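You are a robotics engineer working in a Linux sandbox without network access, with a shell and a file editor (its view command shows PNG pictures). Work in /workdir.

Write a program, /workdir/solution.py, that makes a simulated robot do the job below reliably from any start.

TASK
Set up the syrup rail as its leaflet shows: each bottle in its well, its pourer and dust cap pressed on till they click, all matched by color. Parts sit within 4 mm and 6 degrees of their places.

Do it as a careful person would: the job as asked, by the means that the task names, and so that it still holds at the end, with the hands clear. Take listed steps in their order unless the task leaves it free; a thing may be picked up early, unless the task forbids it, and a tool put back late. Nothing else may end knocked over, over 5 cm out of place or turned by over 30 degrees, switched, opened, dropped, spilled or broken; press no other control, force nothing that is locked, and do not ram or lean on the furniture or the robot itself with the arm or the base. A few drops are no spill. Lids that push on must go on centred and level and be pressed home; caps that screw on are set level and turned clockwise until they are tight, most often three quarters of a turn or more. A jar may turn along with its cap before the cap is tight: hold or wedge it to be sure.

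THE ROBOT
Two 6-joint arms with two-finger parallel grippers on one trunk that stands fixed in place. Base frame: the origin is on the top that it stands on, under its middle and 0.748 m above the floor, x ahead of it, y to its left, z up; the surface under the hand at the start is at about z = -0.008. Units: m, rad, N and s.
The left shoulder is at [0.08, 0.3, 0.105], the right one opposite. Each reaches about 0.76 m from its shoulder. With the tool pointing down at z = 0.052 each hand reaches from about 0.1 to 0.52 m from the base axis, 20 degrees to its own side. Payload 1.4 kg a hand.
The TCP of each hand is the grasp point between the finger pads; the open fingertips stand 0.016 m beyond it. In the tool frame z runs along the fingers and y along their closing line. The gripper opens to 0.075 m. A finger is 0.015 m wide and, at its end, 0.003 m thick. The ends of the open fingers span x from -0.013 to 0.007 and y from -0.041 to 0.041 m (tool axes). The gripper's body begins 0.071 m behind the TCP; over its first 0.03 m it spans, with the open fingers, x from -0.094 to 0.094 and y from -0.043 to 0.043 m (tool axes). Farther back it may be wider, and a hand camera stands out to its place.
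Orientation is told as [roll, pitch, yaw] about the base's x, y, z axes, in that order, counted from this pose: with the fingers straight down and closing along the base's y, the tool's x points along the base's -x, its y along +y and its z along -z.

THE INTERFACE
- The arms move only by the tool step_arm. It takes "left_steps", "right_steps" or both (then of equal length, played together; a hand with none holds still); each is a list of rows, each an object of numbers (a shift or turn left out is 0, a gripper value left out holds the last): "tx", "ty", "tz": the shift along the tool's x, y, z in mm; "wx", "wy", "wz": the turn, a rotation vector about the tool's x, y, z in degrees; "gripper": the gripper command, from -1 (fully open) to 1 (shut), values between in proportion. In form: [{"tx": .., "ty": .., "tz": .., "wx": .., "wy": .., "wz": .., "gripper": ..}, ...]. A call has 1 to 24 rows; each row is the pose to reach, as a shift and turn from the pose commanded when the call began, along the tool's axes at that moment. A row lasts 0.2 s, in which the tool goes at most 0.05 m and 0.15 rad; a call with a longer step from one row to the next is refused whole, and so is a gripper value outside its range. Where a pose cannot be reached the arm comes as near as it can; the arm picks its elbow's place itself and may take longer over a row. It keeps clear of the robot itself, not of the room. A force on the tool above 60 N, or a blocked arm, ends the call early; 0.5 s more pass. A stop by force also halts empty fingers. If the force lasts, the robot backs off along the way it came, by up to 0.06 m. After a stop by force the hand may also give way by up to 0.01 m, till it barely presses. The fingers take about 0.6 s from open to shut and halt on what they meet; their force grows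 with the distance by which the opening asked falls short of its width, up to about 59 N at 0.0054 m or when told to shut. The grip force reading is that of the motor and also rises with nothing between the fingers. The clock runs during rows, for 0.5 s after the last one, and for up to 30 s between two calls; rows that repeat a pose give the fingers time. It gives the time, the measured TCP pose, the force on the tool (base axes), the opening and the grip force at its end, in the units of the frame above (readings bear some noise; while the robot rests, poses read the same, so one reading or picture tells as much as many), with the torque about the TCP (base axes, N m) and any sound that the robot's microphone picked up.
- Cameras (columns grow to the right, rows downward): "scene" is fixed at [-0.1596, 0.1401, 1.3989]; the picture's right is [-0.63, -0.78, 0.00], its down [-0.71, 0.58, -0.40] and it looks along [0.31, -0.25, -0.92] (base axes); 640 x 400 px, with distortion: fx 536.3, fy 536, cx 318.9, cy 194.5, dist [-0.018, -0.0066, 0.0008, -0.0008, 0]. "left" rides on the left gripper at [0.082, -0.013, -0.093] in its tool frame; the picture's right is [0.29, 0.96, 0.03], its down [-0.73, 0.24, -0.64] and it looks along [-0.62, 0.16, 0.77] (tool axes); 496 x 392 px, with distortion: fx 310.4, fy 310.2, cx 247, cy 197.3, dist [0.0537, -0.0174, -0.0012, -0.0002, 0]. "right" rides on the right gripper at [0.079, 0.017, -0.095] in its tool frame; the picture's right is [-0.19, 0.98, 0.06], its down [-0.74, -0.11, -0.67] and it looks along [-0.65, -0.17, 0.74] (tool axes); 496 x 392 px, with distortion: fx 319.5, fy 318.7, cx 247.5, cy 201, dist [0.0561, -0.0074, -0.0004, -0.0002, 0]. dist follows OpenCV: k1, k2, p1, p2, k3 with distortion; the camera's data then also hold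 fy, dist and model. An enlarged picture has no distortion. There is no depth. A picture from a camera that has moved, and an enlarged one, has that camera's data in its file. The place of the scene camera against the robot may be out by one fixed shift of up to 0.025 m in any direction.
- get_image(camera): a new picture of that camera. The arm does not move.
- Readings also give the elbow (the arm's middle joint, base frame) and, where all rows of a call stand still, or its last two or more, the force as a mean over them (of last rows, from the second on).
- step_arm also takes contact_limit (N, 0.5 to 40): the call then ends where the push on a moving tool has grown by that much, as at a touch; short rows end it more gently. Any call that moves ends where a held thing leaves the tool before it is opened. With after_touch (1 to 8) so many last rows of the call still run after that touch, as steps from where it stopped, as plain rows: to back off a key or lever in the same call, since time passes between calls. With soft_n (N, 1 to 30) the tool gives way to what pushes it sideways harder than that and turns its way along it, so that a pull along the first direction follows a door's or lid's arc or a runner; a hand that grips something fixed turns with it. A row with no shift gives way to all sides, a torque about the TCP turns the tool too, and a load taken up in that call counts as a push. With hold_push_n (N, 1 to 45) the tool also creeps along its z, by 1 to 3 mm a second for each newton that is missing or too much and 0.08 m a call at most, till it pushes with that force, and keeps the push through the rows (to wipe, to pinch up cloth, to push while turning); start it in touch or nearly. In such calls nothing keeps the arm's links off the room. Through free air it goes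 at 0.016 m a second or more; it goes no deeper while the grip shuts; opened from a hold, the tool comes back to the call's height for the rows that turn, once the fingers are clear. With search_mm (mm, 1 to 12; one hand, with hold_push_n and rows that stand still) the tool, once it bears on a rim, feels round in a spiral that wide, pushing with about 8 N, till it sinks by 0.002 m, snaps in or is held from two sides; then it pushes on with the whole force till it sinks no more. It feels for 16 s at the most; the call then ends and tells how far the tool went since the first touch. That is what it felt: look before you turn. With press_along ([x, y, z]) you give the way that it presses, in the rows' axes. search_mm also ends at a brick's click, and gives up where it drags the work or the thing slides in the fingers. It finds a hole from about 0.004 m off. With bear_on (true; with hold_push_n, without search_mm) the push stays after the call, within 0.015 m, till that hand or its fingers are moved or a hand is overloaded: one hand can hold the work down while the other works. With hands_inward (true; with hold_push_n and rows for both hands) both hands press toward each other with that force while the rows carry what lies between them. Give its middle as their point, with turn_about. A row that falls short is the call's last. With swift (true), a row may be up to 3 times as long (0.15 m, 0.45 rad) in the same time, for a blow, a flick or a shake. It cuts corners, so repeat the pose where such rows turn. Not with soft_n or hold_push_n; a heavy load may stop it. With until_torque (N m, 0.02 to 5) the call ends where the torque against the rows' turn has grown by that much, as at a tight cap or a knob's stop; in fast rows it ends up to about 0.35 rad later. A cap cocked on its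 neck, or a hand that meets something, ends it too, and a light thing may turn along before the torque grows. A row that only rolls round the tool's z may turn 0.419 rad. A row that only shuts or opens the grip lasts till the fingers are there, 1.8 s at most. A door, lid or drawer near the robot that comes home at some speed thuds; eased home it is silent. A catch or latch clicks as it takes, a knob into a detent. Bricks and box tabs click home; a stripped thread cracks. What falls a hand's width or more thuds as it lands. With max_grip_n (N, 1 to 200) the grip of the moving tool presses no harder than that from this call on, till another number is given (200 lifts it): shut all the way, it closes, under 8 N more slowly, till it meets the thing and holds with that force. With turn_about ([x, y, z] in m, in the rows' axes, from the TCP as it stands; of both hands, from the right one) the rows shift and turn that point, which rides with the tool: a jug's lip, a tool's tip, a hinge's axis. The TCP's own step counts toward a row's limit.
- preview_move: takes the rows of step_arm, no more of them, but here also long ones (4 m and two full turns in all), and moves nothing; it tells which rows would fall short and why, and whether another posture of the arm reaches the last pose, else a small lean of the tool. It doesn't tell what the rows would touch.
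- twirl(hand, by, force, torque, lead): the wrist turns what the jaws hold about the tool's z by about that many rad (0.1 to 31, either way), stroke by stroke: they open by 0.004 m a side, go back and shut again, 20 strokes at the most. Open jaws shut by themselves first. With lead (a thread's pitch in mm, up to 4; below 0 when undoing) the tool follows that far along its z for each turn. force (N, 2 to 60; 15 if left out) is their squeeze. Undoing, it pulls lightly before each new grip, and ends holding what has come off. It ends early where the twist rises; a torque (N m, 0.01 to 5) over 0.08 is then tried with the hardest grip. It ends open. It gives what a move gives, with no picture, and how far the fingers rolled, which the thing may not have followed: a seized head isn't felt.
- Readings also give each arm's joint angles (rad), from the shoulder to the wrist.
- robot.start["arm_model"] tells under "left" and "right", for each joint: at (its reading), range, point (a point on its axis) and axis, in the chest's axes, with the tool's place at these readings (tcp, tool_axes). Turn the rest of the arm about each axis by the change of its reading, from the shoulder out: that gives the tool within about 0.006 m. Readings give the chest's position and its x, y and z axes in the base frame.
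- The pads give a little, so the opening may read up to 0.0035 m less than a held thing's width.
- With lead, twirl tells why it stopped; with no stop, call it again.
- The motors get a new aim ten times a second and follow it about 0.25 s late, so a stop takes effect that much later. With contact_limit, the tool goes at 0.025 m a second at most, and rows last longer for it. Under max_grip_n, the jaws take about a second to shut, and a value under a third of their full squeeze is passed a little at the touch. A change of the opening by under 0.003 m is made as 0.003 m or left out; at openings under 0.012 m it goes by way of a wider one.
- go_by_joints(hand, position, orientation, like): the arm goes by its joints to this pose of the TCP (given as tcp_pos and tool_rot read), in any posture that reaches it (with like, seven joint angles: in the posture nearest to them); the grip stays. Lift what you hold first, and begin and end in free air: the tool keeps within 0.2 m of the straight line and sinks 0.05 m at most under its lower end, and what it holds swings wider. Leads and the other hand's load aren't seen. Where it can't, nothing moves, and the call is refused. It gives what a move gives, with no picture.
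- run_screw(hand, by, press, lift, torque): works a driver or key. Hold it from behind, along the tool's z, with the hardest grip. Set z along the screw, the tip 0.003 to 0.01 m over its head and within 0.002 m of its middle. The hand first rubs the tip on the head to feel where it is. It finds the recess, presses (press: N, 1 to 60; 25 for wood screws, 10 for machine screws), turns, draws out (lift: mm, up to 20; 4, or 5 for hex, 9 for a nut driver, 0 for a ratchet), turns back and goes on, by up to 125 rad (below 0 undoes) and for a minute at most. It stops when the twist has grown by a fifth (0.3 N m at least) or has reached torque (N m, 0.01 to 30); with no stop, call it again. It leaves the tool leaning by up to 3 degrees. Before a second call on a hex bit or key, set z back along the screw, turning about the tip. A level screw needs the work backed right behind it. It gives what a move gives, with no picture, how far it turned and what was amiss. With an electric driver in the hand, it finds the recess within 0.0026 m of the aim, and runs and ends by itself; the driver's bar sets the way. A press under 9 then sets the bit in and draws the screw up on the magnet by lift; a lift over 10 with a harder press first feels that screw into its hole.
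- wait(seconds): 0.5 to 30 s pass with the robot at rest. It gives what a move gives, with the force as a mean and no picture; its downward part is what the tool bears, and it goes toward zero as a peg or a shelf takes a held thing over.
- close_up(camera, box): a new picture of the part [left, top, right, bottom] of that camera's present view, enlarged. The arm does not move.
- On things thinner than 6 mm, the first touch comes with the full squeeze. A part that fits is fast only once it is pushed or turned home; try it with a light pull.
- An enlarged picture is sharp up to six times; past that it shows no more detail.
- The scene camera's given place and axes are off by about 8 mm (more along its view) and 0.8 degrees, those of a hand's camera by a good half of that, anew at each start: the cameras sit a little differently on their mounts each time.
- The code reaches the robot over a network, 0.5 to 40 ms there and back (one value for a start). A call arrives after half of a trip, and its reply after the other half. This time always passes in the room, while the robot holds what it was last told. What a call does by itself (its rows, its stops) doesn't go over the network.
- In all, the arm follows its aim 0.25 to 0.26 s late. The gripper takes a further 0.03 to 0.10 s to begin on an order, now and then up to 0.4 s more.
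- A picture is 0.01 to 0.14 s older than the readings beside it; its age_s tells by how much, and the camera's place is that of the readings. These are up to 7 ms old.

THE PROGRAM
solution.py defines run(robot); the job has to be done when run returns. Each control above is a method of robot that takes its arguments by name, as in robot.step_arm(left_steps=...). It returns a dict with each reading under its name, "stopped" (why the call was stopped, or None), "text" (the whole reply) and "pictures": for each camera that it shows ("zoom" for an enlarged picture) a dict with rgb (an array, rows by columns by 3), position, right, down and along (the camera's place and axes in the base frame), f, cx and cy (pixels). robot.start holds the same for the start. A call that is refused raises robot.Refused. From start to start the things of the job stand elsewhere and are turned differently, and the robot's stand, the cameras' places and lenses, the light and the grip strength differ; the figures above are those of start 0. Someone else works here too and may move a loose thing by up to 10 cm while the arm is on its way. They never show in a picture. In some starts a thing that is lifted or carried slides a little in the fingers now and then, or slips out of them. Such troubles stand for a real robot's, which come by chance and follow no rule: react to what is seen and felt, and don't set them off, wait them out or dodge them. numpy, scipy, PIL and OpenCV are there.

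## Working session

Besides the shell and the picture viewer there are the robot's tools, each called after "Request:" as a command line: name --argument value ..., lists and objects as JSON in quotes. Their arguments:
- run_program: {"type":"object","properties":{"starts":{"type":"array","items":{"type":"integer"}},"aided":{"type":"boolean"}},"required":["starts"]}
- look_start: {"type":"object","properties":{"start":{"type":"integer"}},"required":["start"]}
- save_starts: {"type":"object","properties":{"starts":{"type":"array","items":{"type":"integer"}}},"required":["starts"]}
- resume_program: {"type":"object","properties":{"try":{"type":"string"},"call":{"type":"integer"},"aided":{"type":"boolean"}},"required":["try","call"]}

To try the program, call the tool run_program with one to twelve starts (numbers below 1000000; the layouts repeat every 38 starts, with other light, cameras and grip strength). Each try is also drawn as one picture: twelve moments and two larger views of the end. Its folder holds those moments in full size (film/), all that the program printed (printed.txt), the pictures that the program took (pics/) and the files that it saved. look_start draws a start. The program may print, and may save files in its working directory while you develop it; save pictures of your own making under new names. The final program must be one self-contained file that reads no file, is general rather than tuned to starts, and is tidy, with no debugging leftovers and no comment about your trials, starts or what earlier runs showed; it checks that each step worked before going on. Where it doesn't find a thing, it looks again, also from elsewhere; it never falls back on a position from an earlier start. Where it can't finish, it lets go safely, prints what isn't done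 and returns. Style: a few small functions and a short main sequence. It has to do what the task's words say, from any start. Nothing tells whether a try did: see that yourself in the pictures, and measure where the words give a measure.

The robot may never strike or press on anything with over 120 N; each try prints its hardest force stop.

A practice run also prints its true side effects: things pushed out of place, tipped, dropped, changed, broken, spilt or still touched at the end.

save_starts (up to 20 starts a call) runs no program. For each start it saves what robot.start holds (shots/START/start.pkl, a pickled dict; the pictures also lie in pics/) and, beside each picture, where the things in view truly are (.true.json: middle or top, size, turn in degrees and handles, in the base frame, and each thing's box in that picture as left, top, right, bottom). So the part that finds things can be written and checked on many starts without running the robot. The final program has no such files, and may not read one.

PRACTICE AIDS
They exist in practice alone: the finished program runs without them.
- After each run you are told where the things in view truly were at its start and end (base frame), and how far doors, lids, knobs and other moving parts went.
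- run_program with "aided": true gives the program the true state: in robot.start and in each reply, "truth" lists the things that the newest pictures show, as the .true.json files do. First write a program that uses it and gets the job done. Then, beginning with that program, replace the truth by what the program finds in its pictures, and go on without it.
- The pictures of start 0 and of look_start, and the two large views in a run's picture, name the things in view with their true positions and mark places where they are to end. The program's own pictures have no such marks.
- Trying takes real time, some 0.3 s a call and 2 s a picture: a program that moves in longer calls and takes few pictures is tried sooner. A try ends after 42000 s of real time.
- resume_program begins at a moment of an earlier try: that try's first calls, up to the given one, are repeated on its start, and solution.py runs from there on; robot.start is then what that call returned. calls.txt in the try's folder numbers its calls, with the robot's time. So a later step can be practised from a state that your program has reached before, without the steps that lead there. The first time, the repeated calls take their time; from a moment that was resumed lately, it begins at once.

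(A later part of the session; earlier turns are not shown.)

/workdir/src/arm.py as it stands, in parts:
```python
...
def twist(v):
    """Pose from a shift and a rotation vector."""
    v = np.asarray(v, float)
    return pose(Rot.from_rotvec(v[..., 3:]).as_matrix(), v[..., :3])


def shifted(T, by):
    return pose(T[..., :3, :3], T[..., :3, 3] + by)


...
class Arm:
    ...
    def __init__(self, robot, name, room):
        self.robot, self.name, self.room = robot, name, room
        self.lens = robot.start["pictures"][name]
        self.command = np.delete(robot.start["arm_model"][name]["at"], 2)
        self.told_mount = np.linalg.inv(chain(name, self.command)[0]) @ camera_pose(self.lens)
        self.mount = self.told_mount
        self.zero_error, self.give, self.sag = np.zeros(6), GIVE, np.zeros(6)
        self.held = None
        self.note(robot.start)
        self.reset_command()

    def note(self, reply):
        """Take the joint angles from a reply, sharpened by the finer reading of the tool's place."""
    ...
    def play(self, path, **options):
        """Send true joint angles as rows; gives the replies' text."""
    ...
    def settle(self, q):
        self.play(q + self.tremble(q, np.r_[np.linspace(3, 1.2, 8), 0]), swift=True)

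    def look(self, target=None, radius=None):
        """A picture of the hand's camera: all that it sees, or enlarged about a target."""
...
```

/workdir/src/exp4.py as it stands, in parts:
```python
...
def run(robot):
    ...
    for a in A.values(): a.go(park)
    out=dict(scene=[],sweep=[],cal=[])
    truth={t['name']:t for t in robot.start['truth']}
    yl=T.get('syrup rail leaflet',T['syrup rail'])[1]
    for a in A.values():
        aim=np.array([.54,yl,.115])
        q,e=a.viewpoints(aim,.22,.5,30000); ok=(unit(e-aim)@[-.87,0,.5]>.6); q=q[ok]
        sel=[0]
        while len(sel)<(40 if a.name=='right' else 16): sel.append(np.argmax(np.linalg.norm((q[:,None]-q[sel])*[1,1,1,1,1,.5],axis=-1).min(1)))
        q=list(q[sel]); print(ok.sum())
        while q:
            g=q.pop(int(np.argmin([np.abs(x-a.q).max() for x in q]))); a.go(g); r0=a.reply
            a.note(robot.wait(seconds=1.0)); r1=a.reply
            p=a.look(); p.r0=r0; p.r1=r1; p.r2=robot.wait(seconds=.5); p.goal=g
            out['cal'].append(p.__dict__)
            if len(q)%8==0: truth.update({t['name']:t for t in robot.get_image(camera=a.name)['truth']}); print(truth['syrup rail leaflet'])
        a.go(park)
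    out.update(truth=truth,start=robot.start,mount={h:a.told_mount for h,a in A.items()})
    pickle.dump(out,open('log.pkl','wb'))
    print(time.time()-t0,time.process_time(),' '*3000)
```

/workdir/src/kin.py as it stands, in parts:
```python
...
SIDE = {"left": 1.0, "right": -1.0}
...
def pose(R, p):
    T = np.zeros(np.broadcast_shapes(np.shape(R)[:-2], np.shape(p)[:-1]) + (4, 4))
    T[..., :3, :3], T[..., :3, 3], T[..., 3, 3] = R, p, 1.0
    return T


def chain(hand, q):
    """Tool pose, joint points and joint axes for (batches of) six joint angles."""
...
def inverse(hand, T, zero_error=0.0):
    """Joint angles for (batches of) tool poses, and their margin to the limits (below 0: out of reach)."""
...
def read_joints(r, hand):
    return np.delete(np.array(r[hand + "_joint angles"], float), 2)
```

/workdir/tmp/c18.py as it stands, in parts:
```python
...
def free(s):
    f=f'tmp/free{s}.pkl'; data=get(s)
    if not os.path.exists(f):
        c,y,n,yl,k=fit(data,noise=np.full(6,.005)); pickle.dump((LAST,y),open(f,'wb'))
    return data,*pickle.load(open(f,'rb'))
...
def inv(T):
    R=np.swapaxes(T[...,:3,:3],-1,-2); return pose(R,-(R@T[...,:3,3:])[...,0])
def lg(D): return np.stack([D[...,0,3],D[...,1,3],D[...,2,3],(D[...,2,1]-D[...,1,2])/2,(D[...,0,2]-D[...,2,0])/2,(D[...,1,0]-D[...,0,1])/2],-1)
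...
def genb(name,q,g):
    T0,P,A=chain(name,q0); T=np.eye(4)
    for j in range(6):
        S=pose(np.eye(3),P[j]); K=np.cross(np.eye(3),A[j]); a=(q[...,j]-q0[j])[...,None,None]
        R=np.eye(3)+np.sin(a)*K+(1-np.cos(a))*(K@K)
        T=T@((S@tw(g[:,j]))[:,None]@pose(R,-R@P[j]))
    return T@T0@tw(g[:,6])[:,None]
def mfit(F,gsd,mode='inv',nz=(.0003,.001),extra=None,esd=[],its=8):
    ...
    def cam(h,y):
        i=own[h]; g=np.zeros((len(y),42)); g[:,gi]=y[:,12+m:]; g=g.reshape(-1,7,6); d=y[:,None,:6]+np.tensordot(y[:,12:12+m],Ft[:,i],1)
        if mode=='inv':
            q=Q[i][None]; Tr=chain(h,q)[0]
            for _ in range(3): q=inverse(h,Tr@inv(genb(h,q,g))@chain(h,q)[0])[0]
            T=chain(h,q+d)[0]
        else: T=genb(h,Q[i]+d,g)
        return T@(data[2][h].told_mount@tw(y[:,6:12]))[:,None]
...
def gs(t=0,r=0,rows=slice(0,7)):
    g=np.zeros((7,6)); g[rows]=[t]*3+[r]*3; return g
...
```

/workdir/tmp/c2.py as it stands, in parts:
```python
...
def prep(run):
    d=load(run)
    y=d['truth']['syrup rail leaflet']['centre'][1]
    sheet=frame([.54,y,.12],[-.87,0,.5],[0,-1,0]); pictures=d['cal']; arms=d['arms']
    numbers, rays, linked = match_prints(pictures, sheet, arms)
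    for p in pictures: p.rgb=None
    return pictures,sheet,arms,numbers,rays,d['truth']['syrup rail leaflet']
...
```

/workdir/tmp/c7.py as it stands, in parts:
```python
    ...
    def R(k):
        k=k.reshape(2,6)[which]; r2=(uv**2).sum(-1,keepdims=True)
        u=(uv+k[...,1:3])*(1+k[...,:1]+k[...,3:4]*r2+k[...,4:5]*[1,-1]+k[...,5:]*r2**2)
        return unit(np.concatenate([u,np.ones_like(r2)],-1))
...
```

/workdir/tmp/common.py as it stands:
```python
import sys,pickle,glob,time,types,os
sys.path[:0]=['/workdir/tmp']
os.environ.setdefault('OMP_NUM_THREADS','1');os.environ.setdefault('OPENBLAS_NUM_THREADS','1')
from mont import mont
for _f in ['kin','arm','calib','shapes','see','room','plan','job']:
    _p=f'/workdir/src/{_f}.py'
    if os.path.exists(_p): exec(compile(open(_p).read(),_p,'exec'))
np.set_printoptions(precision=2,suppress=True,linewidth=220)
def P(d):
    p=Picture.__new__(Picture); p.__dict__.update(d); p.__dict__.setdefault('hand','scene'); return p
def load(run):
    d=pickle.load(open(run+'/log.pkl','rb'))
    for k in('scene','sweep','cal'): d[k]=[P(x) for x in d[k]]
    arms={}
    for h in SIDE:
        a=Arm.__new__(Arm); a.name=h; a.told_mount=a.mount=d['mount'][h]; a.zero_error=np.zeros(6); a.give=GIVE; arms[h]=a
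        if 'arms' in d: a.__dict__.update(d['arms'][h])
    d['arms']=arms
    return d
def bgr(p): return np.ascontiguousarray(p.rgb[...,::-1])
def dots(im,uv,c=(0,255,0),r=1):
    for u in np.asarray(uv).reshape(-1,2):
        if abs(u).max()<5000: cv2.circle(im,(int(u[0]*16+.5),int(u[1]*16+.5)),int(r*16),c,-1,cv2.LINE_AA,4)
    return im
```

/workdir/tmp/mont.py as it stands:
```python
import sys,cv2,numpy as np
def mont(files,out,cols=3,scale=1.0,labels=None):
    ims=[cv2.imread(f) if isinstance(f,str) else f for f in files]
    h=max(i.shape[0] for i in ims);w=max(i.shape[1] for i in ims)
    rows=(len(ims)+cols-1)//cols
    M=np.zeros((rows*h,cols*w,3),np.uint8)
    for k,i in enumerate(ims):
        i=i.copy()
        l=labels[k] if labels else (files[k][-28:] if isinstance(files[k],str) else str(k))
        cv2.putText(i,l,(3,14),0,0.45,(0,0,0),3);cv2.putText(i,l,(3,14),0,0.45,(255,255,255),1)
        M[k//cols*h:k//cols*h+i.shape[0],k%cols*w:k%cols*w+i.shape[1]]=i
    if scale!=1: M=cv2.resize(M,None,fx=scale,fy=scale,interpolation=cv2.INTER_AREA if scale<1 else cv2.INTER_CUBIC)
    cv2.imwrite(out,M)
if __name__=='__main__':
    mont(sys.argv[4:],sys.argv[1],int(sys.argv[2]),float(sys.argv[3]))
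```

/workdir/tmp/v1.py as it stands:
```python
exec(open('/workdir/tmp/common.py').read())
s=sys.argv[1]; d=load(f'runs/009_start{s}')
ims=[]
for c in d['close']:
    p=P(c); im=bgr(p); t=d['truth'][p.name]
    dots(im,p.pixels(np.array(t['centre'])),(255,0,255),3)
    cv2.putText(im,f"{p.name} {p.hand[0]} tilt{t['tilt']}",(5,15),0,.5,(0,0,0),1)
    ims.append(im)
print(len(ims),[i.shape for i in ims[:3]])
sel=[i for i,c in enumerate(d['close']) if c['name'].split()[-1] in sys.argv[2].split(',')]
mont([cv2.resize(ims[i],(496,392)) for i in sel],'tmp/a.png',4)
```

```bash
cd /workdir && cat > tmp/c19.py <<'E'
from c18 import *
data,(C,plane,Hc,gc),y=free(sys.argv[1])
for i,p in enumerate(data[0]):
    if p.hand=='left': continue
    T=plane@C[i]@inv(data[2][p.hand].told_mount@twist(y[1,6:12])); R=chain(p.hand,p.reading)[0]; M=chain(p.hand,p.reading+y[1,:6])[0]
    print(i,p.reading.round(1),'err',((T-R)[:3,3]*1e3).round(0),'res',((T-M)[:3,3]*1e3).round(0),'tool',(lg(inv(R)@T)*1e3).round(0),'dq',((inverse(p.hand,T)[0]-p.reading)*1e3).round(0),'r1-r0',((read_joints(p.r1,p.hand)-read_joints(p.r0,p.hand))*1e3).round(0))
E
python3 tmp/c19.py x7 | sed 's/\. / /g; s/\.\]/]/g; s/  */ /g'
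```

```text
16 [-0.1 -0.8 2.3 0.7 1 0 ] err [-13 -4 -16] res [ 2 -1 -6] tool [ 20 -2 -5 22 83 101] dq [-29 10 -4 105 -3 26] r1-r0 [ 3 -3 2 -17 -21 0]
17 [-0.3 -0.3 2.1 0.7 0.5 0.2] err [-11 -2 -4] res [ 0 1 -4] tool [ 10 -0 -6 21 32 135] dq [-21 9 -12 110 -1 33] r1-r0 [ 0 0 -3 -3 -33 17]
18 [-0.1 0.1 1.4 1 0.5 -0.1] err [-13 -9 -1] res [ 1 -2 -3] tool [ 11 1 -11 8 30 140] dq [-33 9 -17 118 -4 29] r1-r0 [ 0 1 -3 35 3 -25]
19 [-0.6 -0.3 1.9 1.4 0.5 -0.6] err [-15 7 8] res [-2 2 -1] tool [ 8 15 -7 -19 14 138] dq [-28 -2 -10 115 -9 34] r1-r0 [ -5 0 3 2 -5 -16]
20 [-0.1 -0.4 1.5 1.3 0.9 -0.2] err [-18 -2 -9] res [ 2 -1 -5] tool [ 19 2 -5 -0 74 110] dq [-30 6 -0 103 -6 27] r1-r0 [ 2 0 0 0 31 10]
21 [ 0.4 0.2 1.2 1.1 1.4 -0.1] err [-17 -19 -11] res [-1 -3 -5] tool [ 26 -7 -8 -1 111 69] dq [-34 8 -13 120 -8 25] r1-r0 [ 1 0 -5 -1 18 2]
22 [ 0.7 -0 1.5 0.8 1.8 0.4] err [-10 -22 -18] res [-0 -3 -8] tool [ 20 -22 -2 64 105 22] dq [-35 8 -5 116 -13 22] r1-r0 [ 0 0 4 -19 22 33]
23 [0.7 0.1 1 1.3 1.8 0.7] err [-10 -23 -15] res [ 1 -3 -6] tool [ 15 -25 -2 85 88 26] dq [-35 7 -7 118 -10 23] r1-r0 [ 2 5 -5 36 0 14]
24 [0.4 0.5 0.6 1.4 1.6 0.4] err [-23 -19 -9] res [-6 -1 -4] tool [ 25 -17 -9 51 110 55] dq [-24 -8 7 123 -5 33] r1-r0 [ -4 0 -14 14 -15 -17]
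25 [ 0.2 -0.2 1.2 1.4 1.3 0.9] err [-16 -8 -13] res [ 0 1 -5] tool [ 11 -19 -3 90 58 72] dq [-18 8 -7 113 -2 31] r1-r0 [ -5 0 12 -11 -16 27]
26 [-0.1 0.3 1.3 1 0.8 1.6] err [-11 -8 -5] res [-0 2 -4] tool [ -5 -11 -7 64 -6 125] dq [-23 11 -23 128 -5 28] r1-r0 [ 0 2 -7 -6 -25 23]
27 [ 0.1 -0.2 1.8 0.8 1.2 1.6] err [-11 -11 -15] res [ 0 -1 -6] tool [-10 -19 -2 103 -15 88] dq [-31 13 -15 121 -10 25] r1-r0 [ 0 0 4 -23 31 2]
28 [ 0.6 -0.8 2 0.8 1.8 1.8] err [ -4 -10 -25] res [ 1 1 -8] tool [-11 -25 2 114 -34 22] dq [-34 7 -3 114 -21 27] r1-r0 [ 2 0 4 -7 21 9]
29 [ 0.8 -0.3 2 0.4 2.1 1.4] err [ -3 -18 -23] res [ 0 -2 -9] tool [ -5 -29 4 113 9 -16] dq [-39 9 -6 114 -23 22] r1-r0 [ 0 0 0 -17 21 -16]
30 [ 1.2 -0.8 2.2 0.8 2.3 1.9] err [ -0 -17 -19] res [ 0 -1 -6] tool [-13 -22 3 90 -41 -38] dq [-35 5 -5 111 -18 18] r1-r0 [ 2 0 4 20 11 18]
31 [ 1 -0.3 1.8 0.9 2.2 1.3] err [ -6 -20 -15] res [-1 -0 -7] tool [ 1 -26 3 104 25 -29] dq [-30 11 -8 114 -17 24] r1-r0 [ 0 2 -3 15 3 -37]
32 [0.7 0.2 1.4 1 2.1 1.9] err [-10 -21 -16] res [-2 0 -7] tool [-15 -23 7 106 -35 -20] dq [-25 11 -10 118 -12 25] r1-r0 [-2 0 -3 14 -5 33]
33 [ 1.3 -0.2 1.3 1.4 2.5 2 ] err [ 3 -21 -17] res [ 1 0 -7] tool [-13 -22 8 88 -37 -51] dq [-38 5 2 105 -20 16] r1-r0 [ 4 0 4 14 16 2]
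34 [0.2 0.4 0.8 1.3 1.4 1.7] err [-16 -14 -13] res [-1 1 -5] tool [-14 -21 -1 108 -26 69] dq [-24 11 -19 125 -6 29] r1-r0 [ -4 0 -7 9 -28 -3]
35 [-0.4 -0 1.8 1 0.5 1.8] err [-6 -3 -1] res [ 2 3 -3] tool [ -3 -4 -5 34 -8 138] dq [-17 8 -16 107 -5 44] r1-r0 [ -2 -3 3 -21 -30 3]
36 [-0.3 -0.6 2.3 0.6 0.6 1.9] err [ -3 -4 -10] res [ 3 1 -6] tool [-10 -6 -1 42 -30 129] dq [-20 15 -9 102 -2 33] r1-r0 [ 2 -2 4 -32 9 9]
37 [ 0 -0.5 2.2 0.2 1.1 1.3] err [ -7 -9 -17] res [-0 -1 -7] tool [ -2 -20 -4 98 8 96] dq [-30 9 -10 120 -8 25] r1-r0 [ 2 2 0 -17 22 -30]
38 [ 0.4 -0.9 2.3 0.4 1.4 0.7] err [ -7 -10 -23] res [ 1 -2 -8] tool [ 15 -21 -4 87 72 53] dq [-39 6 0 109 -17 23] r1-r0 [ 2 -2 1 9 18 -29]
39 [ 0.7 -0.7 1.8 1 1.6 -0 ] err [-12 -17 -19] res [ 1 -3 -6] tool [ 27 -6 -6 13 112 41] dq [-50 -0 2 109 -27 17] r1-r0 [ 0 0 0 26 9 -38]
40 [ 0.3 -0.3 1.9 0.7 1.2 -0.7] err [-16 -13 -17] res [-0 -1 -6] tool [ 23 12 -7 -56 82 81] dq [-34 9 -9 114 -14 22] r1-r0 [ 0 0 0 -15 -17 -30]
41 [ 0.2 0.1 1.2 1.2 1.1 -1.1] err [-20 -12 -11] res [ 0 -0 -4] tool [ 16 19 -7 -73 45 100] dq [-28 10 -16 116 -8 28] r1-r0 [ -2 4 -4 37 -7 -19]
42 [ 0.5 0.2 1 1.3 1.6 -1.3] err [-15 -22 -13] res [ 1 -2 -4] tool [ 18 23 -2 -107 32 49] dq [-37 12 -19 117 -16 24] r1-r0 [ 2 0 -1 12 39 -12]
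43 [ 0.7 0.2 1.4 1 1.7 -1.9] err [ -8 -25 -15] res [ 2 -3 -6] tool [ 4 30 5 -110 -45 37] dq [-42 17 -20 119 -23 20] r1-r0 [ 1 -5 2 -23 9 -40]
44 [ 1 0.6 0.9 1.4 2.3 -1.8] err [ 1 -26 -9] res [ 3 -1 -6] tool [ 5 24 12 -101 -30 -28] dq [-39 13 -18 111 -18 14] r1-r0 [ 4 5 -13 31 42 10]
45 [ 1.1 0.3 1.5 1 2.5 -1.6] err [ 4 -22 -9] res [ 4 -2 -7] tool [ 6 20 13 -93 -10 -50] dq [-42 8 -2 94 -19 3] r1-r0 [ 0 0 4 -25 14 13]
46 [ 0.8 -0.3 2 0.5 2 -1.1] err [ -5 -19 -18] res [ 1 -1 -7] tool [ 20 17 1 -93 60 -8] dq [-37 7 -5 109 -24 15] r1-r0 [ -2 0 0 -10 -14 16]
47 [ 1.4 -1 2.3 0.9 2.5 -0.4] err [ -5 -22 -6] res [-4 -5 1] tool [ 22 -1 -9 -29 57 -50] dq [ 1 -25 -22 157 -4 41] r1-r0 [ 8 -6 2 24 35 35]
48 [ 1.2 -0.3 2 0.8 2.5 0.1] err [ -3 -20 -10] res [-0 -1 -6] tool [ 21 -8 2 8 84 -58] dq [-30 3 2 102 -16 13] r1-r0 [-5 0 0 -4 0 4]
49 [ 1 -0.8 2.4 0.3 2.2 0.9] err [ -1 -13 -25] res [ 0 -1 -10] tool [ 11 -26 1 91 56 -29] dq [-40 6 2 110 -27 23] r1-r0 [ -2 -2 4 -22 -9 36]
50 [1.1 0.3 1.1 1.3 2.4 0.3] err [ -2 -26 -7] res [ 1 -2 -6] tool [ 20 -17 6 34 95 -43] dq [-36 7 -2 109 -12 21] r1-r0 [ 0 0 0 1 2 -10]
51 [ 1.2 -0.4 1.6 1.2 2.4 -1.5] err [ -0 -17 -13] res [ 2 2 -5] tool [ 6 20 4 -95 9 -40] dq [-41 6 -3 101 -23 12] r1-r0 [ 0 -2 0 -3 -2 -36]
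52 [ 0.5 -0.5 1.9 1 1.6 -1.7] err [-13 -14 -17] res [ 1 1 -4] tool [ 2 26 0 -109 -14 42] dq [-33 13 -14 111 -19 23] r1-r0 [ -4 0 2 -11 -34 -7]
53 [ 0.1 -1 2.2 1 1.2 -1.8] err [-14 -4 -20] res [ 1 1 -3] tool [ -2 24 -2 -89 -6 70] dq [-25 3 -6 103 -11 25] r1-r0 [ -9 -2 7 -14 -28 6]
54 [-0.3 -0.5 1.8 1.2 0.8 -1.9] err [-14 2 -15] res [ 3 2 -4] tool [ -3 20 -1 -62 -12 120] dq [-10 9 -8 94 -2 48] r1-r0 [ 0 0 -2 19 -28 0]
55 [ 1.3 -1.2 2.5 0.7 2.5 -1.6] err [ -5 -13 -12] res [-4 -1 -2] tool [ 4 17 -5 -61 -12 -46] dq [ 9 -25 -14 147 -3 43] r1-r0 [ 8 -2 5 -18 22 -1]
```

```bash
cd /workdir && python3 - <<'E'
s=open('src/exp4.py').read()
s=s.replace("(40 if a.name=='right' else 16)","(20 if a.name=='right' else 10)")
i=s.index("            a.note(robot.wait(seconds=1.0)); r1"); j=s.index("            if len(q)%8==0")
s=s[:i]+'''            for stage in ((0,1,2,3,4) if a.name=='right' else (3,4)):
                if stage==0: a.note(robot.wait(seconds=1.0))
                if stage==1: a.note(robot.wait(seconds=4.0))
                if stage==2: a.play(np.tile(g,(15,1)))
                if stage>=3: a.settle(g); a.note(robot.wait(seconds=1.0))
                p=a.look(); p.r0=r0; p.r1=a.reply; p.goal=g; p.stage=stage
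                out['cal'].append(p.__dict__)
'''+s[j:]
open('src/exp5.py','w').write(s)
E
cat src/kin.py src/arm.py src/calib.py src/exp5.py > solution.py
```

```text
(no output)
```

Request:
run_program --starts '[7]' --aided true

```text
start 7: the program ran to its end; ended at 492 s after 343 calls; force stops 0; side effects: none; picture: runs/011_start7/film.png
truly, at the start (base frame, m): syrup rail middle [0.302, -0.06, 0.018], turned 20.0 degrees; mint bottle middle [0.448, 0.122, 0.071], turned -93.0 degrees; grenadine bottle middle [0.348, 0.294, 0.071], turned -166.0 degrees; honey bottle middle [0.199, 0.129, 0.018], turned -90.0 degrees; curacao bottle middle [0.606, 0.171, 0.019], turned 79.0 degrees; green pourer middle [0.303, -0.475, 0.037], turned 6.0 degrees; green dust cap middle [0.175, -0.395, 0.003], turned 166.0 degrees; red pourer middle [0.505, -0.471, 0.01], turned -44.0 degrees; red dust cap middle [0.162, -0.441, 0.003], turned 146.0 degrees; yellow pourer middle [0.236, -0.53, 0.018], turned 107.0 degrees; yellow dust cap middle [0.215, -0.273, 0.003], turned 134.0 degrees; blue pourer middle [0.35, -0.411, 0.038], turned -169.0 degrees; blue dust cap middle [0.211, -0.411, 0.02], turned 141.0 degrees; syrup bottle board middle [0.409, 0.181, 0.003], turned -102.0 degrees; pourer board middle [0.292, -0.419, 0.009], turned -112.0 degrees; folded green t-shirt middle [0.021, -0.7, 0.024]
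truly, at the end (base frame, m): syrup rail middle [0.302, -0.06, 0.018], turned 20.0 degrees; mint bottle middle [0.448, 0.122, 0.071], turned -93.0 degrees; grenadine bottle middle [0.348, 0.294, 0.071], turned -166.0 degrees; honey bottle middle [0.199, 0.129, 0.018], turned -90.0 degrees; curacao bottle middle [0.606, 0.171, 0.019], turned 79.0 degrees; green pourer middle [0.303, -0.475, 0.037], turned 6.0 degrees; green dust cap middle [0.175, -0.395, 0.003], turned 166.0 degrees; red pourer middle [0.505, -0.471, 0.01], turned -44.0 degrees; red dust cap middle [0.162, -0.441, 0.003], turned 146.0 degrees; yellow pourer middle [0.236, -0.53, 0.018], turned 107.0 degrees; yellow dust cap middle [0.215, -0.273, 0.003], turned 134.0 degrees; blue pourer middle [0.35, -0.411, 0.038], turned -169.0 degrees; blue dust cap middle [0.211, -0.411, 0.02], turned 141.0 degrees; pourer board middle [0.292, -0.419, 0.009], turned -112.0 degrees; syrup bottle board middle [0.409, 0.181, 0.003], turned -102.0 degrees; folded green t-shirt middle [0.021, -0.7, 0.024]
```

```bash
cd /workdir && cat > tmp/c20.py <<'E'
from c18 import *
import c2
d=load('runs/011_start7'); R=[p for p in d['cal'] if p.hand=='right']; L=[p for p in d['cal'] if p.hand=='left']
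for k in range(20):
    ps=R[5*k:5*k+5]; T=[chain('right',p.reading)[0] for p in ps]; C=chain('right',ps[0].command)[0]
    print(k,ps[0].reading.round(1),*[((t-chain('right',p.command)[0])[:3,3]*1e3).round(0) for t,p in zip(T,ps)],'E',((ps[4].command-ps[4].reading)*1e3).round(0))
for st in (0,2,4):
    f=f'tmp/prepy{st}.pkl'
    if not os.path.exists(f):
        def ld(run):
            d=load(run); d['cal']=[p for p in d['cal'] if p.stage==(st if p.hand=='right' else 4)]; return d
        c2.load=ld; data=prep('runs/011_start7'); pickle.dump(([p.__dict__ for p in data[0]],data[1],{h:a.__dict__ for h,a in data[2].items()},*data[3:]),open(f,'wb'))
    F=free(f'y{st}')
    for nm,g,mode in[('none',gs(),'fwd'),('fwd all',gs(.003,.01),'fwd'),('inv all',gs(.003,.01),'inv')]:
        c,y,yl=mfit(F,g,mode); print(st,nm,len(F[0][0])*6,np.round(c),yl,y[:,12:15].ravel()*1e3)
E
python3 tmp/c20.py | sed 's/\. / /g; s/\.\]/]/g; s/  */ /g'
```

```text
0 [ 0.3 -0.3 1.9 0.7 1.2 -0.7] [ -6 -6 -12] [ -6 -6 -12] [ -6 -6 -12] [-1 -0 -3] [-0 -1 -2] E [ 1 1 -7 3 -2 -4]
1 [ 0.2 0.1 1.2 1.2 1.1 -1.1] [-2 1 0] [-2 1 0] [-2 1 0] [-1 0 0] [-1 0 -1] E [-1 4 -8 3 -1 -3]
2 [-0.6 -0.3 1.9 1.5 0.5 -0.7] [-2 -1 -0] [-2 -1 -0] [-2 -1 -0] [-1 -1 -1] [-1 -0 -1] E [ 1 0 0 -8 -8 9]
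3 [-0.3 -0.3 2 0.7 0.5 0.2] [-3 0 7] [-3 0 7] [-3 0 7] [-0 -1 -2] [ 1 -1 -2] E [-0 -3 -1 -2 -6 1]
4 [ 0.2 -0.2 1.2 1.3 1.3 0.9] [-1 1 -1] [-1 1 -1] [-1 1 -1] [ 0 -1 -1] [ 0 -0 -0] E [-1 -1 2 -1 -6 2]
5 [ 0.7 -0.1 1.5 0.8 1.8 0.5] [-4 -3 8] [-4 -3 8] [-4 -3 8] [-1 -0 -2] [-0 -0 -3] E [ 0 -2 -4 -1 1 -1]
6 [1.1 0.3 1.1 1.3 2.4 0.3] [-1 -0 -1] [-1 -0 -1] [-1 -0 -1] [ 1 1 -0] [ 0 -0 -3] E [ 0 -6 -3 -2 -3 2]
7 [ 1.2 -0.3 1.9 0.8 2.5 0.1] [ 2 2 -1] [ 2 2 -1] [ 2 2 -1] [-0 -1 -2] [-1 -1 -3] E [ 1 1 -7 -0 6 0]
8 [ 0.4 -0.8 2.3 0.4 1.5 0.7] [-0 -1 1] [-0 -1 1] [-0 -1 1] [ 0 -1 -3] [ 0 0 -4] E [ -5 -0 -10 6 -8 2]
9 [ 0.1 -0.3 1.8 0.7 1.2 1.6] [-2 0 -4] [-2 0 -4] [-2 0 -4] [-1 1 -1] [-0 0 -1] E [-3 2 -4 1 -6 1]
10 [-0.1 0.3 1.3 1 0.8 1.6] [-1 3 0] [-1 3 0] [-1 3 0] [-1 1 2] [-1 1 2] E [ -5 5 4 -4 -11 -6]
11 [-0.3 -0.6 2.3 0.6 0.6 1.9] [ 5 1 -0] [ 5 1 -0] [ 5 1 -0] [ 1 -1 -2] [ 0 -1 -2] E [ 0 0 -4 -3 -7 -2]
12 [ 1.2 -0.8 2.3 0.8 2.3 1.9] [ 1 5 -1] [ 1 5 -1] [ 1 5 -1] [1 0 1] [-1 0 1] E [-3 -2 5 -4 -1 -0]
13 [ 1.3 -0.2 1.4 1.4 2.5 1.9] [ 1 -2 -3] [ 1 -2 -3] [ 1 -2 -3] [-0 -1 -2] [ 1 0 -1] E [ 3 -6 3 -2 -2 2]
14 [0.4 0.5 0.6 1.4 1.6 0.4] [4 2 6] [4 2 6] [4 2 6] [5 4 4] [5 4 8] E [-4 0 17 25 -2 2]
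15 [ 1.2 -0.5 1.6 1.3 2.3 -1.5] [-1 -2 -2] [-1 -2 -2] [-1 -2 -2] [-1 -1 0] [-1 -1 -1] E [ 0 -1 3 -11 1 -2]
16 [ 0.7 0.2 1.4 1 1.8 -1.9] [-8 -4 -2] [-8 -4 -2] [-8 -4 -2] [-1 1 0] [-1 -0 -3] E [-0 -6 1 -9 1 4]
17 [ 1 0.6 0.9 1.4 2.3 -1.8] [-2 -0 1] [-2 -0 1] [-2 -0 1] [-0 -0 0] [-1 -1 -7] E [ 0 -2 -21 -0 -2 -1]
18 [ 0.1 -1 2.2 0.9 1.3 -1.7] [-2 3 0] [-2 3 0] [-2 3 0] [-1 -0 -0] [-2 -1 -0] E [ 10 2 4 -13 6 9]
19 [ 1.3 -1.2 2.5 0.7 2.5 -1.6] [-1 -1 1] [-1 -1 1] [-1 -1 1] [-1 -1 -2] [ 0 -1 -3] E [ 8 6 -8 -4 8 -4]
0 none 180 [1866 26 2114] [-1.3 30.56] [ 0.65 4.88 1.16 0.17 -0.31 4.22]
0 fwd all 180 [1168 50 1596] [-1.46 30.52] [ 0.7 4.34 1.37 -0.02 -5.02 4.3 ]
0 inv all 180 [1029 72 1495] [-0.7 30.04] [ 0.7 4.38 1.36 0 -3.86 4.83]
2 none 180 [1829 25 2076] [-1.33 30.63] [0.69 5.19 1.26 0.19 0.01 4.27]
2 fwd all 180 [1148 48 1573] [-1.53 30.57] [ 0.72 4.69 1.88 0 -4.62 4.32]
2 inv all 180 [1022 68 1486] [-0.68 30.18] [ 0.74 4.59 1.88 0.06 -3.45 4.77]
4 none 180 [1907 24 2153] [-1.33 30.57] [ 0.7 5.18 1.04 0.54 -0.72 3.31]
4 fwd all 180 [1240 45 1663] [-1.5 30.48] [ 0.73 4.62 1.32 0.38 -5.86 2.61]
4 inv all 180 [1173 56 1624] [-1.03 30.31] [ 0.72 4.49 1.33 0.43 -4.28 3.03]
```

```bash
cd /workdir && cat > tmp/c21.py <<'E'
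from c18 import *
from scipy.optimize import least_squares
data,(C,plane,Hc,gc),y=free(sys.argv[1]); h='right'
i=np.array([p.hand==h for p in data[0]]); Q=np.array([p.reading for p in data[0]])[i]; Tr=chain(h,Q)[0]
def Tt(x): return twist(x[6:12])@plane@C[i]@inv(data[2][h].told_mount@twist(x[12:18]))
def r(x,mode):
    T=Tt(x)
    if mode=='fwd': A,B=chain(h,Q+x[:6])[0],T
    if mode=='inv': A,B=Tr,chain(h,inverse(h,T)[0]-x[:6])[0]
    if mode=='lin':
        _,P,ax=chain(h,inverse(h,T)[0]); A=Tr; B=pose(Rot.from_rotvec(-x[:6]@ax).as_matrix()@T[:,:3,:3],T[:,:3,3]-x[:6]@np.cross(ax,T[:,None,:3,3]-P))
    return np.c_[(B-A)[:,:3,3],Rot.from_matrix(B[:,:3,:3]@A[:,:3,:3].swapaxes(1,2)).as_rotvec()]*1e3
for mode in('fwd','lin','inv'):
  for wp in(1,.05):
    x0=np.r_[y[1,:6],np.zeros(6),y[1,6:12]]
    x=least_squares(lambda x:np.r_[(r(x,mode)*np.repeat([wp,.5],3)).ravel(),x[6:12]/.03,x[12:]/.005],x0).x
    print(mode,wp,r(x,mode).std(0),(x*1e3).round(0))
for q,a,e in zip(Q,r(x,mode),(Tt(x)-Tr)[:,:3,3]): print(q.round(1),a.round(0),(e*1e3).round(0))
E
python3 tmp/c21.py x7| sed 's/\. / /g; s/\.\]/]/g; s/  */ /g'
```

```text
fwd 1 [1.93 1.23 1.13 4.17 3.3 4.81] [-28 4 -15 121 -17 31 -2 3 4 9 -2 -0 3 -1 4 -3 -4 -4]
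fwd 0.05 [2.1 1.55 1.36 4.17 3.37 4.75] [-28 2 -15 122 -18 32 -5 3 6 10 -1 -1 2 1 1 -3 -5 -3]
lin 1 [2.12 1.3 1.05 4.46 3.09 4.92] [ 10 5 -13 117 -18 27 -13 0 4 8 -3 38 4 -1 4 -3 -6 -1]
lin 0.05 [2.18 1.71 1.42 4.32 3.28 4.77] [ -4 10 -10 110 -18 31 -6 2 3 10 -0 21 4 -1 5 -3 -5 -3]
inv 1 [2.04 1.28 1.03 4.5 3.07 4.86] [-28 3 -14 120 -18 30 -2 3 4 9 -2 -0 3 -1 4 -3 -4 -3]
inv 0.05 [2.01 1.78 1.44 4.32 3.28 4.72] [-26 10 -11 112 -18 32 1 3 3 11 0 0 4 -1 5 -3 -4 -4]
[-0.1 -0.8 2.3 0.7 1 0 ] [ 3 -2 -2 -2 0 -7] [-12 -2 -15]
[-0.3 -0.3 2.1 0.7 0.5 0.2] [ 2 1 -1 0 0 -1] [-10 -1 -3]
[-0.1 0.1 1.4 1 0.5 -0.1] [ 2 -3 0 -1 -0 -7] [-12 -8 -0]
[-0.6 -0.3 1.9 1.4 0.5 -0.6] [-1 1 0 3 0 3] [-14 8 8]
[-0.1 -0.4 1.5 1.3 0.9 -0.2] [ 2 -3 -2 -1 -1 -1] [-17 -1 -8]
[ 0.4 0.2 1.2 1.1 1.4 -0.1] [ 2 -4 1 -2 3 -4] [-16 -18 -10]
[ 0.7 -0 1.5 0.8 1.8 0.4] [ 3 -4 -1 -3 5 -1] [ -9 -20 -16]
[0.7 0.1 1 1.3 1.8 0.7] [ 3 -5 1 -3 0 -2] [ -9 -22 -13]
[0.4 0.5 0.6 1.4 1.6 0.4] [-4 -3 2 -1 9 -0] [-22 -18 -8]
[ 0.2 -0.2 1.2 1.4 1.3 0.9] [ 1 -1 -1 -1 -1 3] [-15 -8 -12]
[-0.1 0.3 1.3 1 0.8 1.6] [ 1 0 1 1 -1 -0] [-9 -8 -5]
[ 0.1 -0.2 1.8 0.8 1.2 1.6] [ 2 -3 -1 2 1 -3] [ -9 -11 -14]
[ 0.6 -0.8 2 0.8 1.8 1.8] [ 2 -3 -2 3 -1 1] [ -3 -11 -23]
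[ 0.8 -0.3 2 0.4 2.1 1.4] [ 3 -4 -1 -1 2 1] [ -1 -17 -21]
[ 1.2 -0.8 2.2 0.8 2.3 1.9] [ 3 -2 0 -1 -9 1] [ 1 -16 -18]
[ 1 -0.3 1.8 0.9 2.2 1.3] [ 2 -1 0 0 2 6] [ -5 -19 -14]
[0.7 0.2 1.4 1 2.1 1.9] [ 1 -1 1 -2 -0 8] [ -8 -20 -14]
[ 1.3 -0.2 1.3 1.4 2.5 2 ] [ 4 -3 0 -3 -3 2] [ 5 -21 -14]
[0.2 0.4 0.8 1.3 1.4 1.7] [ 0 -2 1 0 -2 1] [-14 -14 -12]
[-0.4 -0 1.8 1 0.5 1.8] [ 3 2 -0 2 -2 -3] [-4 -3 -2]
[-0.3 -0.6 2.3 0.6 0.6 1.9] [ 4 -0 -2 2 -3 -7] [ -1 -4 -10]
[ 0 -0.5 2.2 0.2 1.1 1.3] [ 2 -2 -1 2 1 -5] [ -5 -8 -16]
[ 0.4 -0.9 2.3 0.4 1.4 0.7] [ 3 -3 -2 1 -1 -5] [ -5 -10 -22]
[ 0.7 -0.7 1.8 1 1.6 -0 ] [ 3 -4 -1 3 -1 -3] [-11 -16 -18]
[ 0.3 -0.3 1.9 0.7 1.2 -0.7] [ 2 -2 -0 -1 0 0] [-15 -12 -16]
[ 0.2 0.1 1.2 1.2 1.1 -1.1] [ 1 -2 1 -2 -1 -1] [-19 -11 -11]
[ 0.5 0.2 1 1.3 1.6 -1.3] [ 3 -4 2 1 1 -3] [-14 -22 -13]
[ 0.7 0.2 1.4 1 1.7 -1.9] [ 5 -4 1 -0 4 -3] [ -7 -25 -14]
[ 1 0.6 0.9 1.4 2.3 -1.8] [ 5 -3 3 -3 1 -1] [ 2 -26 -7]
[ 1.1 0.3 1.5 1 2.5 -1.6] [ 6 -3 1 -6 2 -1] [ 5 -22 -7]
[ 0.8 -0.3 2 0.5 2 -1.1] [ 3 -2 -0 -4 3 3] [ -5 -18 -18]
[ 1.4 -1 2.3 0.9 2.5 -0.4] [-2 -6 4 14 -3 14] [ -4 -21 -6]
[ 1.2 -0.3 2 0.8 2.5 0.1] [ 2 -1 -0 -5 1 7] [ -2 -19 -9]
[ 1 -0.8 2.4 0.3 2.2 0.9] [ 3 -2 -3 -2 1 3] [ 0 -12 -23]
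[1.1 0.3 1.1 1.3 2.4 0.3] [ 4 -3 1 -4 3 -3] [ -0 -25 -5]
[ 1.2 -0.4 1.6 1.2 2.4 -1.5] [ 3 -2 -0 -3 -1 -3] [ 1 -18 -13]
[ 0.5 -0.5 1.9 1 1.6 -1.7] [ 2 -1 0 1 -1 0] [-12 -14 -18]
[ 0.1 -1 2.2 1 1.2 -1.8] [ 1 -0 1 -2 -11 -1] [-13 -3 -21]
[-0.3 -0.5 1.8 1.2 0.8 -1.9] [ 3 1 -1 1 1 -2] [-13 2 -16]
[ 1.3 -1.2 2.5 0.7 2.5 -1.6] [-3 -3 1 18 -3 16] [ -4 -12 -13]
```

```bash
cd /workdir && cat > tmp/c22.py <<'E'
from c18 import *
import c18
src=inspect.getsource(c18.mfit).replace("        else: T=genb(","""        elif mode=='invB':
            T=chain(h,inverse(h,shifted(chain(h,Q[i])[0][None],g[:,:1,:3]))[0]+d)[0]
        elif mode=='mix':
            T=shifted(chain(h,inverse(h,shifted(chain(h,Q[i])[0][None],g[:,:1,:3]))[0]+d)[0],g[:,1:2,:3])
        elif mode=='scale':
            T0=chain(h,Q[i])[0]; T=chain(h,Q[i]+d)[0]; T=shifted(T,g[:,:1,:3]+g[:,1:2,:1]*(T-T0)[...,:3,3])
        else: T=genb(""")
exec(src)
for s in sys.argv[1:]:
    F=free(s); st=pickle.load(open(f"shots/{s.strip('x')}/start.pkl",'rb'))
    gsc=gs(.03,0,0); gsc[1,0]=1
    for nm,g,mode in[('none',gs(),'fwd'),('fwdB',gs(.03,0,0),'fwd'),('invB',gs(.03,0,0),'invB'),('mix',gs(.03,0,slice(0,2)),'mix'),('scale',gsc,'scale')]:
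        c,y,yl=mfit(F,g,mode,its=12); print(s,nm,len(F[0][0])*6,np.round(c),yl,y[:,12:15].ravel()*1e3,(y[:,15:]*1e3).round(0).tolist())
        if mode=='invB':
            for n,h in enumerate(SIDE):
                q=np.delete(st['arm_model'][h]['at'],2); print('    ',np.degrees(y[n,:6]).round(1),((chain(h,q+y[n,:6])[0]-chain(h,q)[0])[:3,3]*1e3).round(0))
E
(python3 tmp/c22.py x7 9 16 > tmp/o1.txt 2>&1 & python3 tmp/c22.py x3 27 19 > tmp/o2.txt 2>&1; wait); cat tmp/o1.txt tmp/o2.txt | sed 's/\. / /g; s/\.\]/]/g; s/  */ /g; s/\.0\b//g'
```

```text
x7 none 336 [3260 22 3523] [-1.38 30.53] [0.61 3.15 2.06 0.47 1.25 3.78] [[], []]
x7 fwdB 336 [3154 20 3436] [ 0.65 30.52] [0.62 3.4 2.28 0.41 0.46 3.74] [[-13, -14, 7], [11, -13, 1]]
x7 invB 336 [3056 17 3363] [-0.47 30.64] [0.67 4.36 2.45 0.56 1.28 3.56] [[-7, 1, 17], [5, 1, 12]]
 [-0 0.3 -0.7 2.1 -0.5 4.5] [-5 -5 3]
 [-1 0 -0.9 6.7 -1 1.7] [-14 22 7]
x7 mix 336 [3043 18 3365] [ 0.69 30.63] [0.64 4.1 2.42 0.55 1.26 3.58] [[0, 5, 14, -11, -15, 6], [4, 1, 12, 10, -11, 2]]
x7 scale 336 [3030 23 3335] [-1.82 30.49] [0.53 3.06 2.17 0.35 0.16 3.72] [[0, -13, 7, 154], [-3, -12, 0, 93]]
9 none 264 [1043 14 1293] [-0.7 30.86] [0.39 2.11 2.06 1.01 4.2 2.63] [[], []]
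9 fwdB 264 [ 982 14 1254] [ 0.22 30.82] [0.49 1.59 2.04 0.95 3.55 2.62] [[-6, -5, 0], [3, -2, -1]]
9 invB 264 [ 955 19 1246] [ 0.42 30.86] [0.43 1.62 2.13 1 3.75 2.62] [[-13, -4, -40], [-2, -2, -42]]
 [-1.1 0.6 -0.1 -2.1 0 -1.6] [10 8 -4]
 [ 1.3 -0.1 -0.4 -2.2 0.5 -2.1] [11 5 1]
9 mix 264 [ 946 20 1251] [ 0.21 30.84] [0.44 1.75 2.12 0.98 3.63 2.65] [[-10, -24, -19, -2, 7, -18], [-1, -2, -56, -1, -13, 18]]
9 scale 264 [ 963 18 1253] [ 1.01 30.83] [0.49 1.62 2.11 0.97 3.65 2.67] [[-10, -5, 0, -39], [7, -2, -1, -86]]
16 none 264 [1392 20 1649] [ 1.96 31.14] [0.76 4.76 2.5 1.05 2.16 1.63] [[], []]
16 fwdB 264 [1383 18 1660] [ 0.72 31.15] [0.75 4.72 2.48 1.08 2.41 1.66] [[7, 5, 0], [-6, 5, 1]]
16 invB 264 [1168 19 1471] [ 0.15 31.19] [0.77 4.9 2.09 1.06 1.97 1.66] [[15, -3, 5], [-4, -4, 2]]
 [ 0.6 -0 0.3 2.2 2.3 0.2] [-10 3 1]
 [-0.6 0.4 -0.9 -1.3 -2.6 -1.8] [9 3 1]
16 mix 264 [1149 23 1466] [ 0.83 31.21] [0.76 4.6 2.05 1.03 1.97 1.69] [[18, -14, -8, -6, 10, -21], [-4, -3, -54, 5, -1, 22]]
16 scale 264 [1334 26 1638] [ 3.04 31.1 ] [0.73 4.36 2.38 1.08 2.15 1.44] [[-5, 5, -0, -28], [6, 3, 2, 91]]
x3 none 336 [1345 18 1606] [ 1.07 30.43] [0.33 0.31 1.49 0.91 4.2 3.26] [[], []]
x3 fwdB 336 [1299 18 1581] [ 0.57 30.39] [ 0.39 -0.3 1.53 0.9 3.78 3.24] [[3, -1, -0], [-3, 1, 1]]
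x3 invB 336 [1190 32 1509] [ 2.93 30.48] [0.47 0.52 1.62 0.98 4.34 2.99] [[-28, -6, 17], [-10, -5, 19]]
 [-3.3 0.4 -0.4 1.9 -0.8 -2.1] [-6 19 1]
 [ 2.9 -0.5 -1 -1.5 -0 0.5] [ 9 18 5]
x3 mix 336 [1087 28 1404] [ 0.53 30.43] [0.29 0.43 2.04 0.96 4.05 2.98] [[-29, 27, -61, 14, -17, 41], [-10, -5, 24, -13, 17, -41]]
x3 scale 336 [1220 19 1522] [ 0.2 30.36] [ 0.23 -0.65 1.48 0.89 3.5 3.17] [[5, -1, 1, 291], [-5, 2, -1, 8]]
27 none 264 [1159 11 1406] [-1.03 31.14] [ 0.44 3.77 2.83 0.41 -0.75 2.92] [[], []]
27 fwdB 264 [1150 11 1419] [-0.02 31.15] [ 0.43 3.8 2.82 0.41 -0.59 2.96] [[-6, -0, -1], [5, -1, 0]]
27 invB 264 [1047 13 1341] [-1.6 31.11] [ 0.5 3.46 2.5 0.38 -0.51 3.06] [[5, -4, 8], [-1, -4, 8]]
 [ 1.3 0.1 0.1 2.8 0.3 -2 ] [-12 -5 1]
 [-1.1 0.4 0.3 4.5 -0.5 -0.8] [-14 16 -0]
27 mix 264 [1009 13 1321] [-0.06 31.04] [ 0.47 3.47 2.7 0.36 -0.73 3.09] [[0, 7, 18, -6, -7, 8], [-2, -6, 37, 6, 5, -10]]
27 scale 264 [1131 16 1422] [ 1.47 31.16] [ 0.41 3.87 2.86 0.45 -0.51 3.01] [[-13, -1, -0, 39], [12, -0, -1, -42]]
19 none 264 [721 26 984] [-1.6 31.01] [ 0.69 -1.09 2.1 0.85 4.07 2.74] [[], []]
19 fwdB 264 [537 23 820] [-0.96 31.09] [0.76 0.31 2.29 0.7 4.71 2.76] [[-4, 2, 1], [3, -1, -1]]
19 invB 264 [512 23 805] [-0.44 31.14] [0.77 0.6 2.34 0.68 4.48 2.49] [[-1, 5, -5], [12, 2, -7]]
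 [ 0.4 0.2 -0.5 0.6 0.2 5.8] [-0 -6 1]
 [ 0.5 0.4 -1 4.4 1.4 -0.4] [-14 -2 6]
19 mix 264 [505 23 807] [-0.94 31.14] [0.76 0.6 2.37 0.7 4.24 2.4 ] [[-4, -2, -10, 5, 6, 6], [14, 6, -0, -6, -5, -6]]
19 scale 264 [536 23 834] [-1.02 31.09] [0.75 0.29 2.28 0.71 4.73 2.76] [[-3, 2, 1, 30], [3, -1, -1, -6]]
```

```bash
cd /workdir
python3 tmp/v1.py 3 bottle,rail; cat > tmp/v2.py <<'E'
exec(open('/workdir/tmp/common.py').read())
d=load('runs/009_start3'); C=[P(c) for c in d['close']]
g=lambda n,k:[p for p in C if p.name==n][k]
a=bgr(g('blue pourer',0))[20:380,100:290]; b=bgr(g('blue dust cap',0))[110:388,100:290]; c=bgr(g('green dust cap',1))[30:290,220:450]
mont([cv2.resize(x,None,fx=3,fy=3,interpolation=cv2.INTER_CUBIC) for x in (a,b,c)],'tmp/b.png',3)
for n,t in d['truth'].items(): print(n,t['size'],t['tilt'],t['foot_top_z'],t['centre'])
E
python3 tmp/v2.py
```

```text
28 [(388, 496, 3), (388, 496, 3), (388, 496, 3)]
syrup rail [0.272, 0.079, 0.042] 0 [-0.002, 0.04] [0.363, -0.033, 0.019]
mint bottle [0.045, 0.045, 0.127] 0 [0.005, 0.132] [0.378, 0.187, 0.069]
grenadine bottle [0.045, 0.045, 0.127] 91 [-0.01, 0.049] [0.378, 0.422, 0.019]
honey bottle [0.045, 0.045, 0.127] 0 [0.005, 0.132] [0.285, 0.204, 0.069]
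curacao bottle [0.045, 0.045, 0.127] 0 [-0.002, 0.124] [0.465, 0.231, 0.061]
green pourer [0.026, 0.026, 0.063] 0 [0.006, 0.069] [0.38, -0.391, 0.038]
green dust cap [0.014, 0.014, 0.03] 90 [0.005, 0.019] [0.299, -0.329, 0.012]
red pourer [0.026, 0.026, 0.063] 90 [0.003, 0.034] [0.39, -0.257, 0.018]
red dust cap [0.014, 0.014, 0.03] 74 [-0.004, 0.02] [0.242, -0.483, 0.008]
yellow pourer [0.026, 0.026, 0.063] 90 [-0.005, 0.026] [0.364, -0.484, 0.011]
yellow dust cap [0.014, 0.014, 0.03] 90 [-0.005, 0.014] [0.246, -0.221, 0.005]
blue pourer [0.026, 0.026, 0.063] 90 [0.002, 0.034] [0.405, -0.321, 0.018]
blue dust cap [0.014, 0.014, 0.03] 90 [0.003, 0.02] [0.262, -0.443, 0.012]
syrup bottle board [0.188, 0.188, 0.015] 0 [-0.002, 0.013] [0.34, 0.242, 0.005]
pourer board [0.225, 0.188, 0.026] 0 [-0.002, 0.024] [0.329, -0.373, 0.011]
syrup rail leaflet [0.408, 0.187, 0.258] 0 [-0.002, 0.256] [0.58, -0.137, 0.127]Traceback (most recent call last):
  File "/workdir/tmp/v2.py", line 6, in <module>
    for n,t in d['truth'].items(): print(n,t['size'],t['tilt'],t['foot_top_z'],t['centre'])
                                           ~^^^^^^^^
KeyError: 'size'
```

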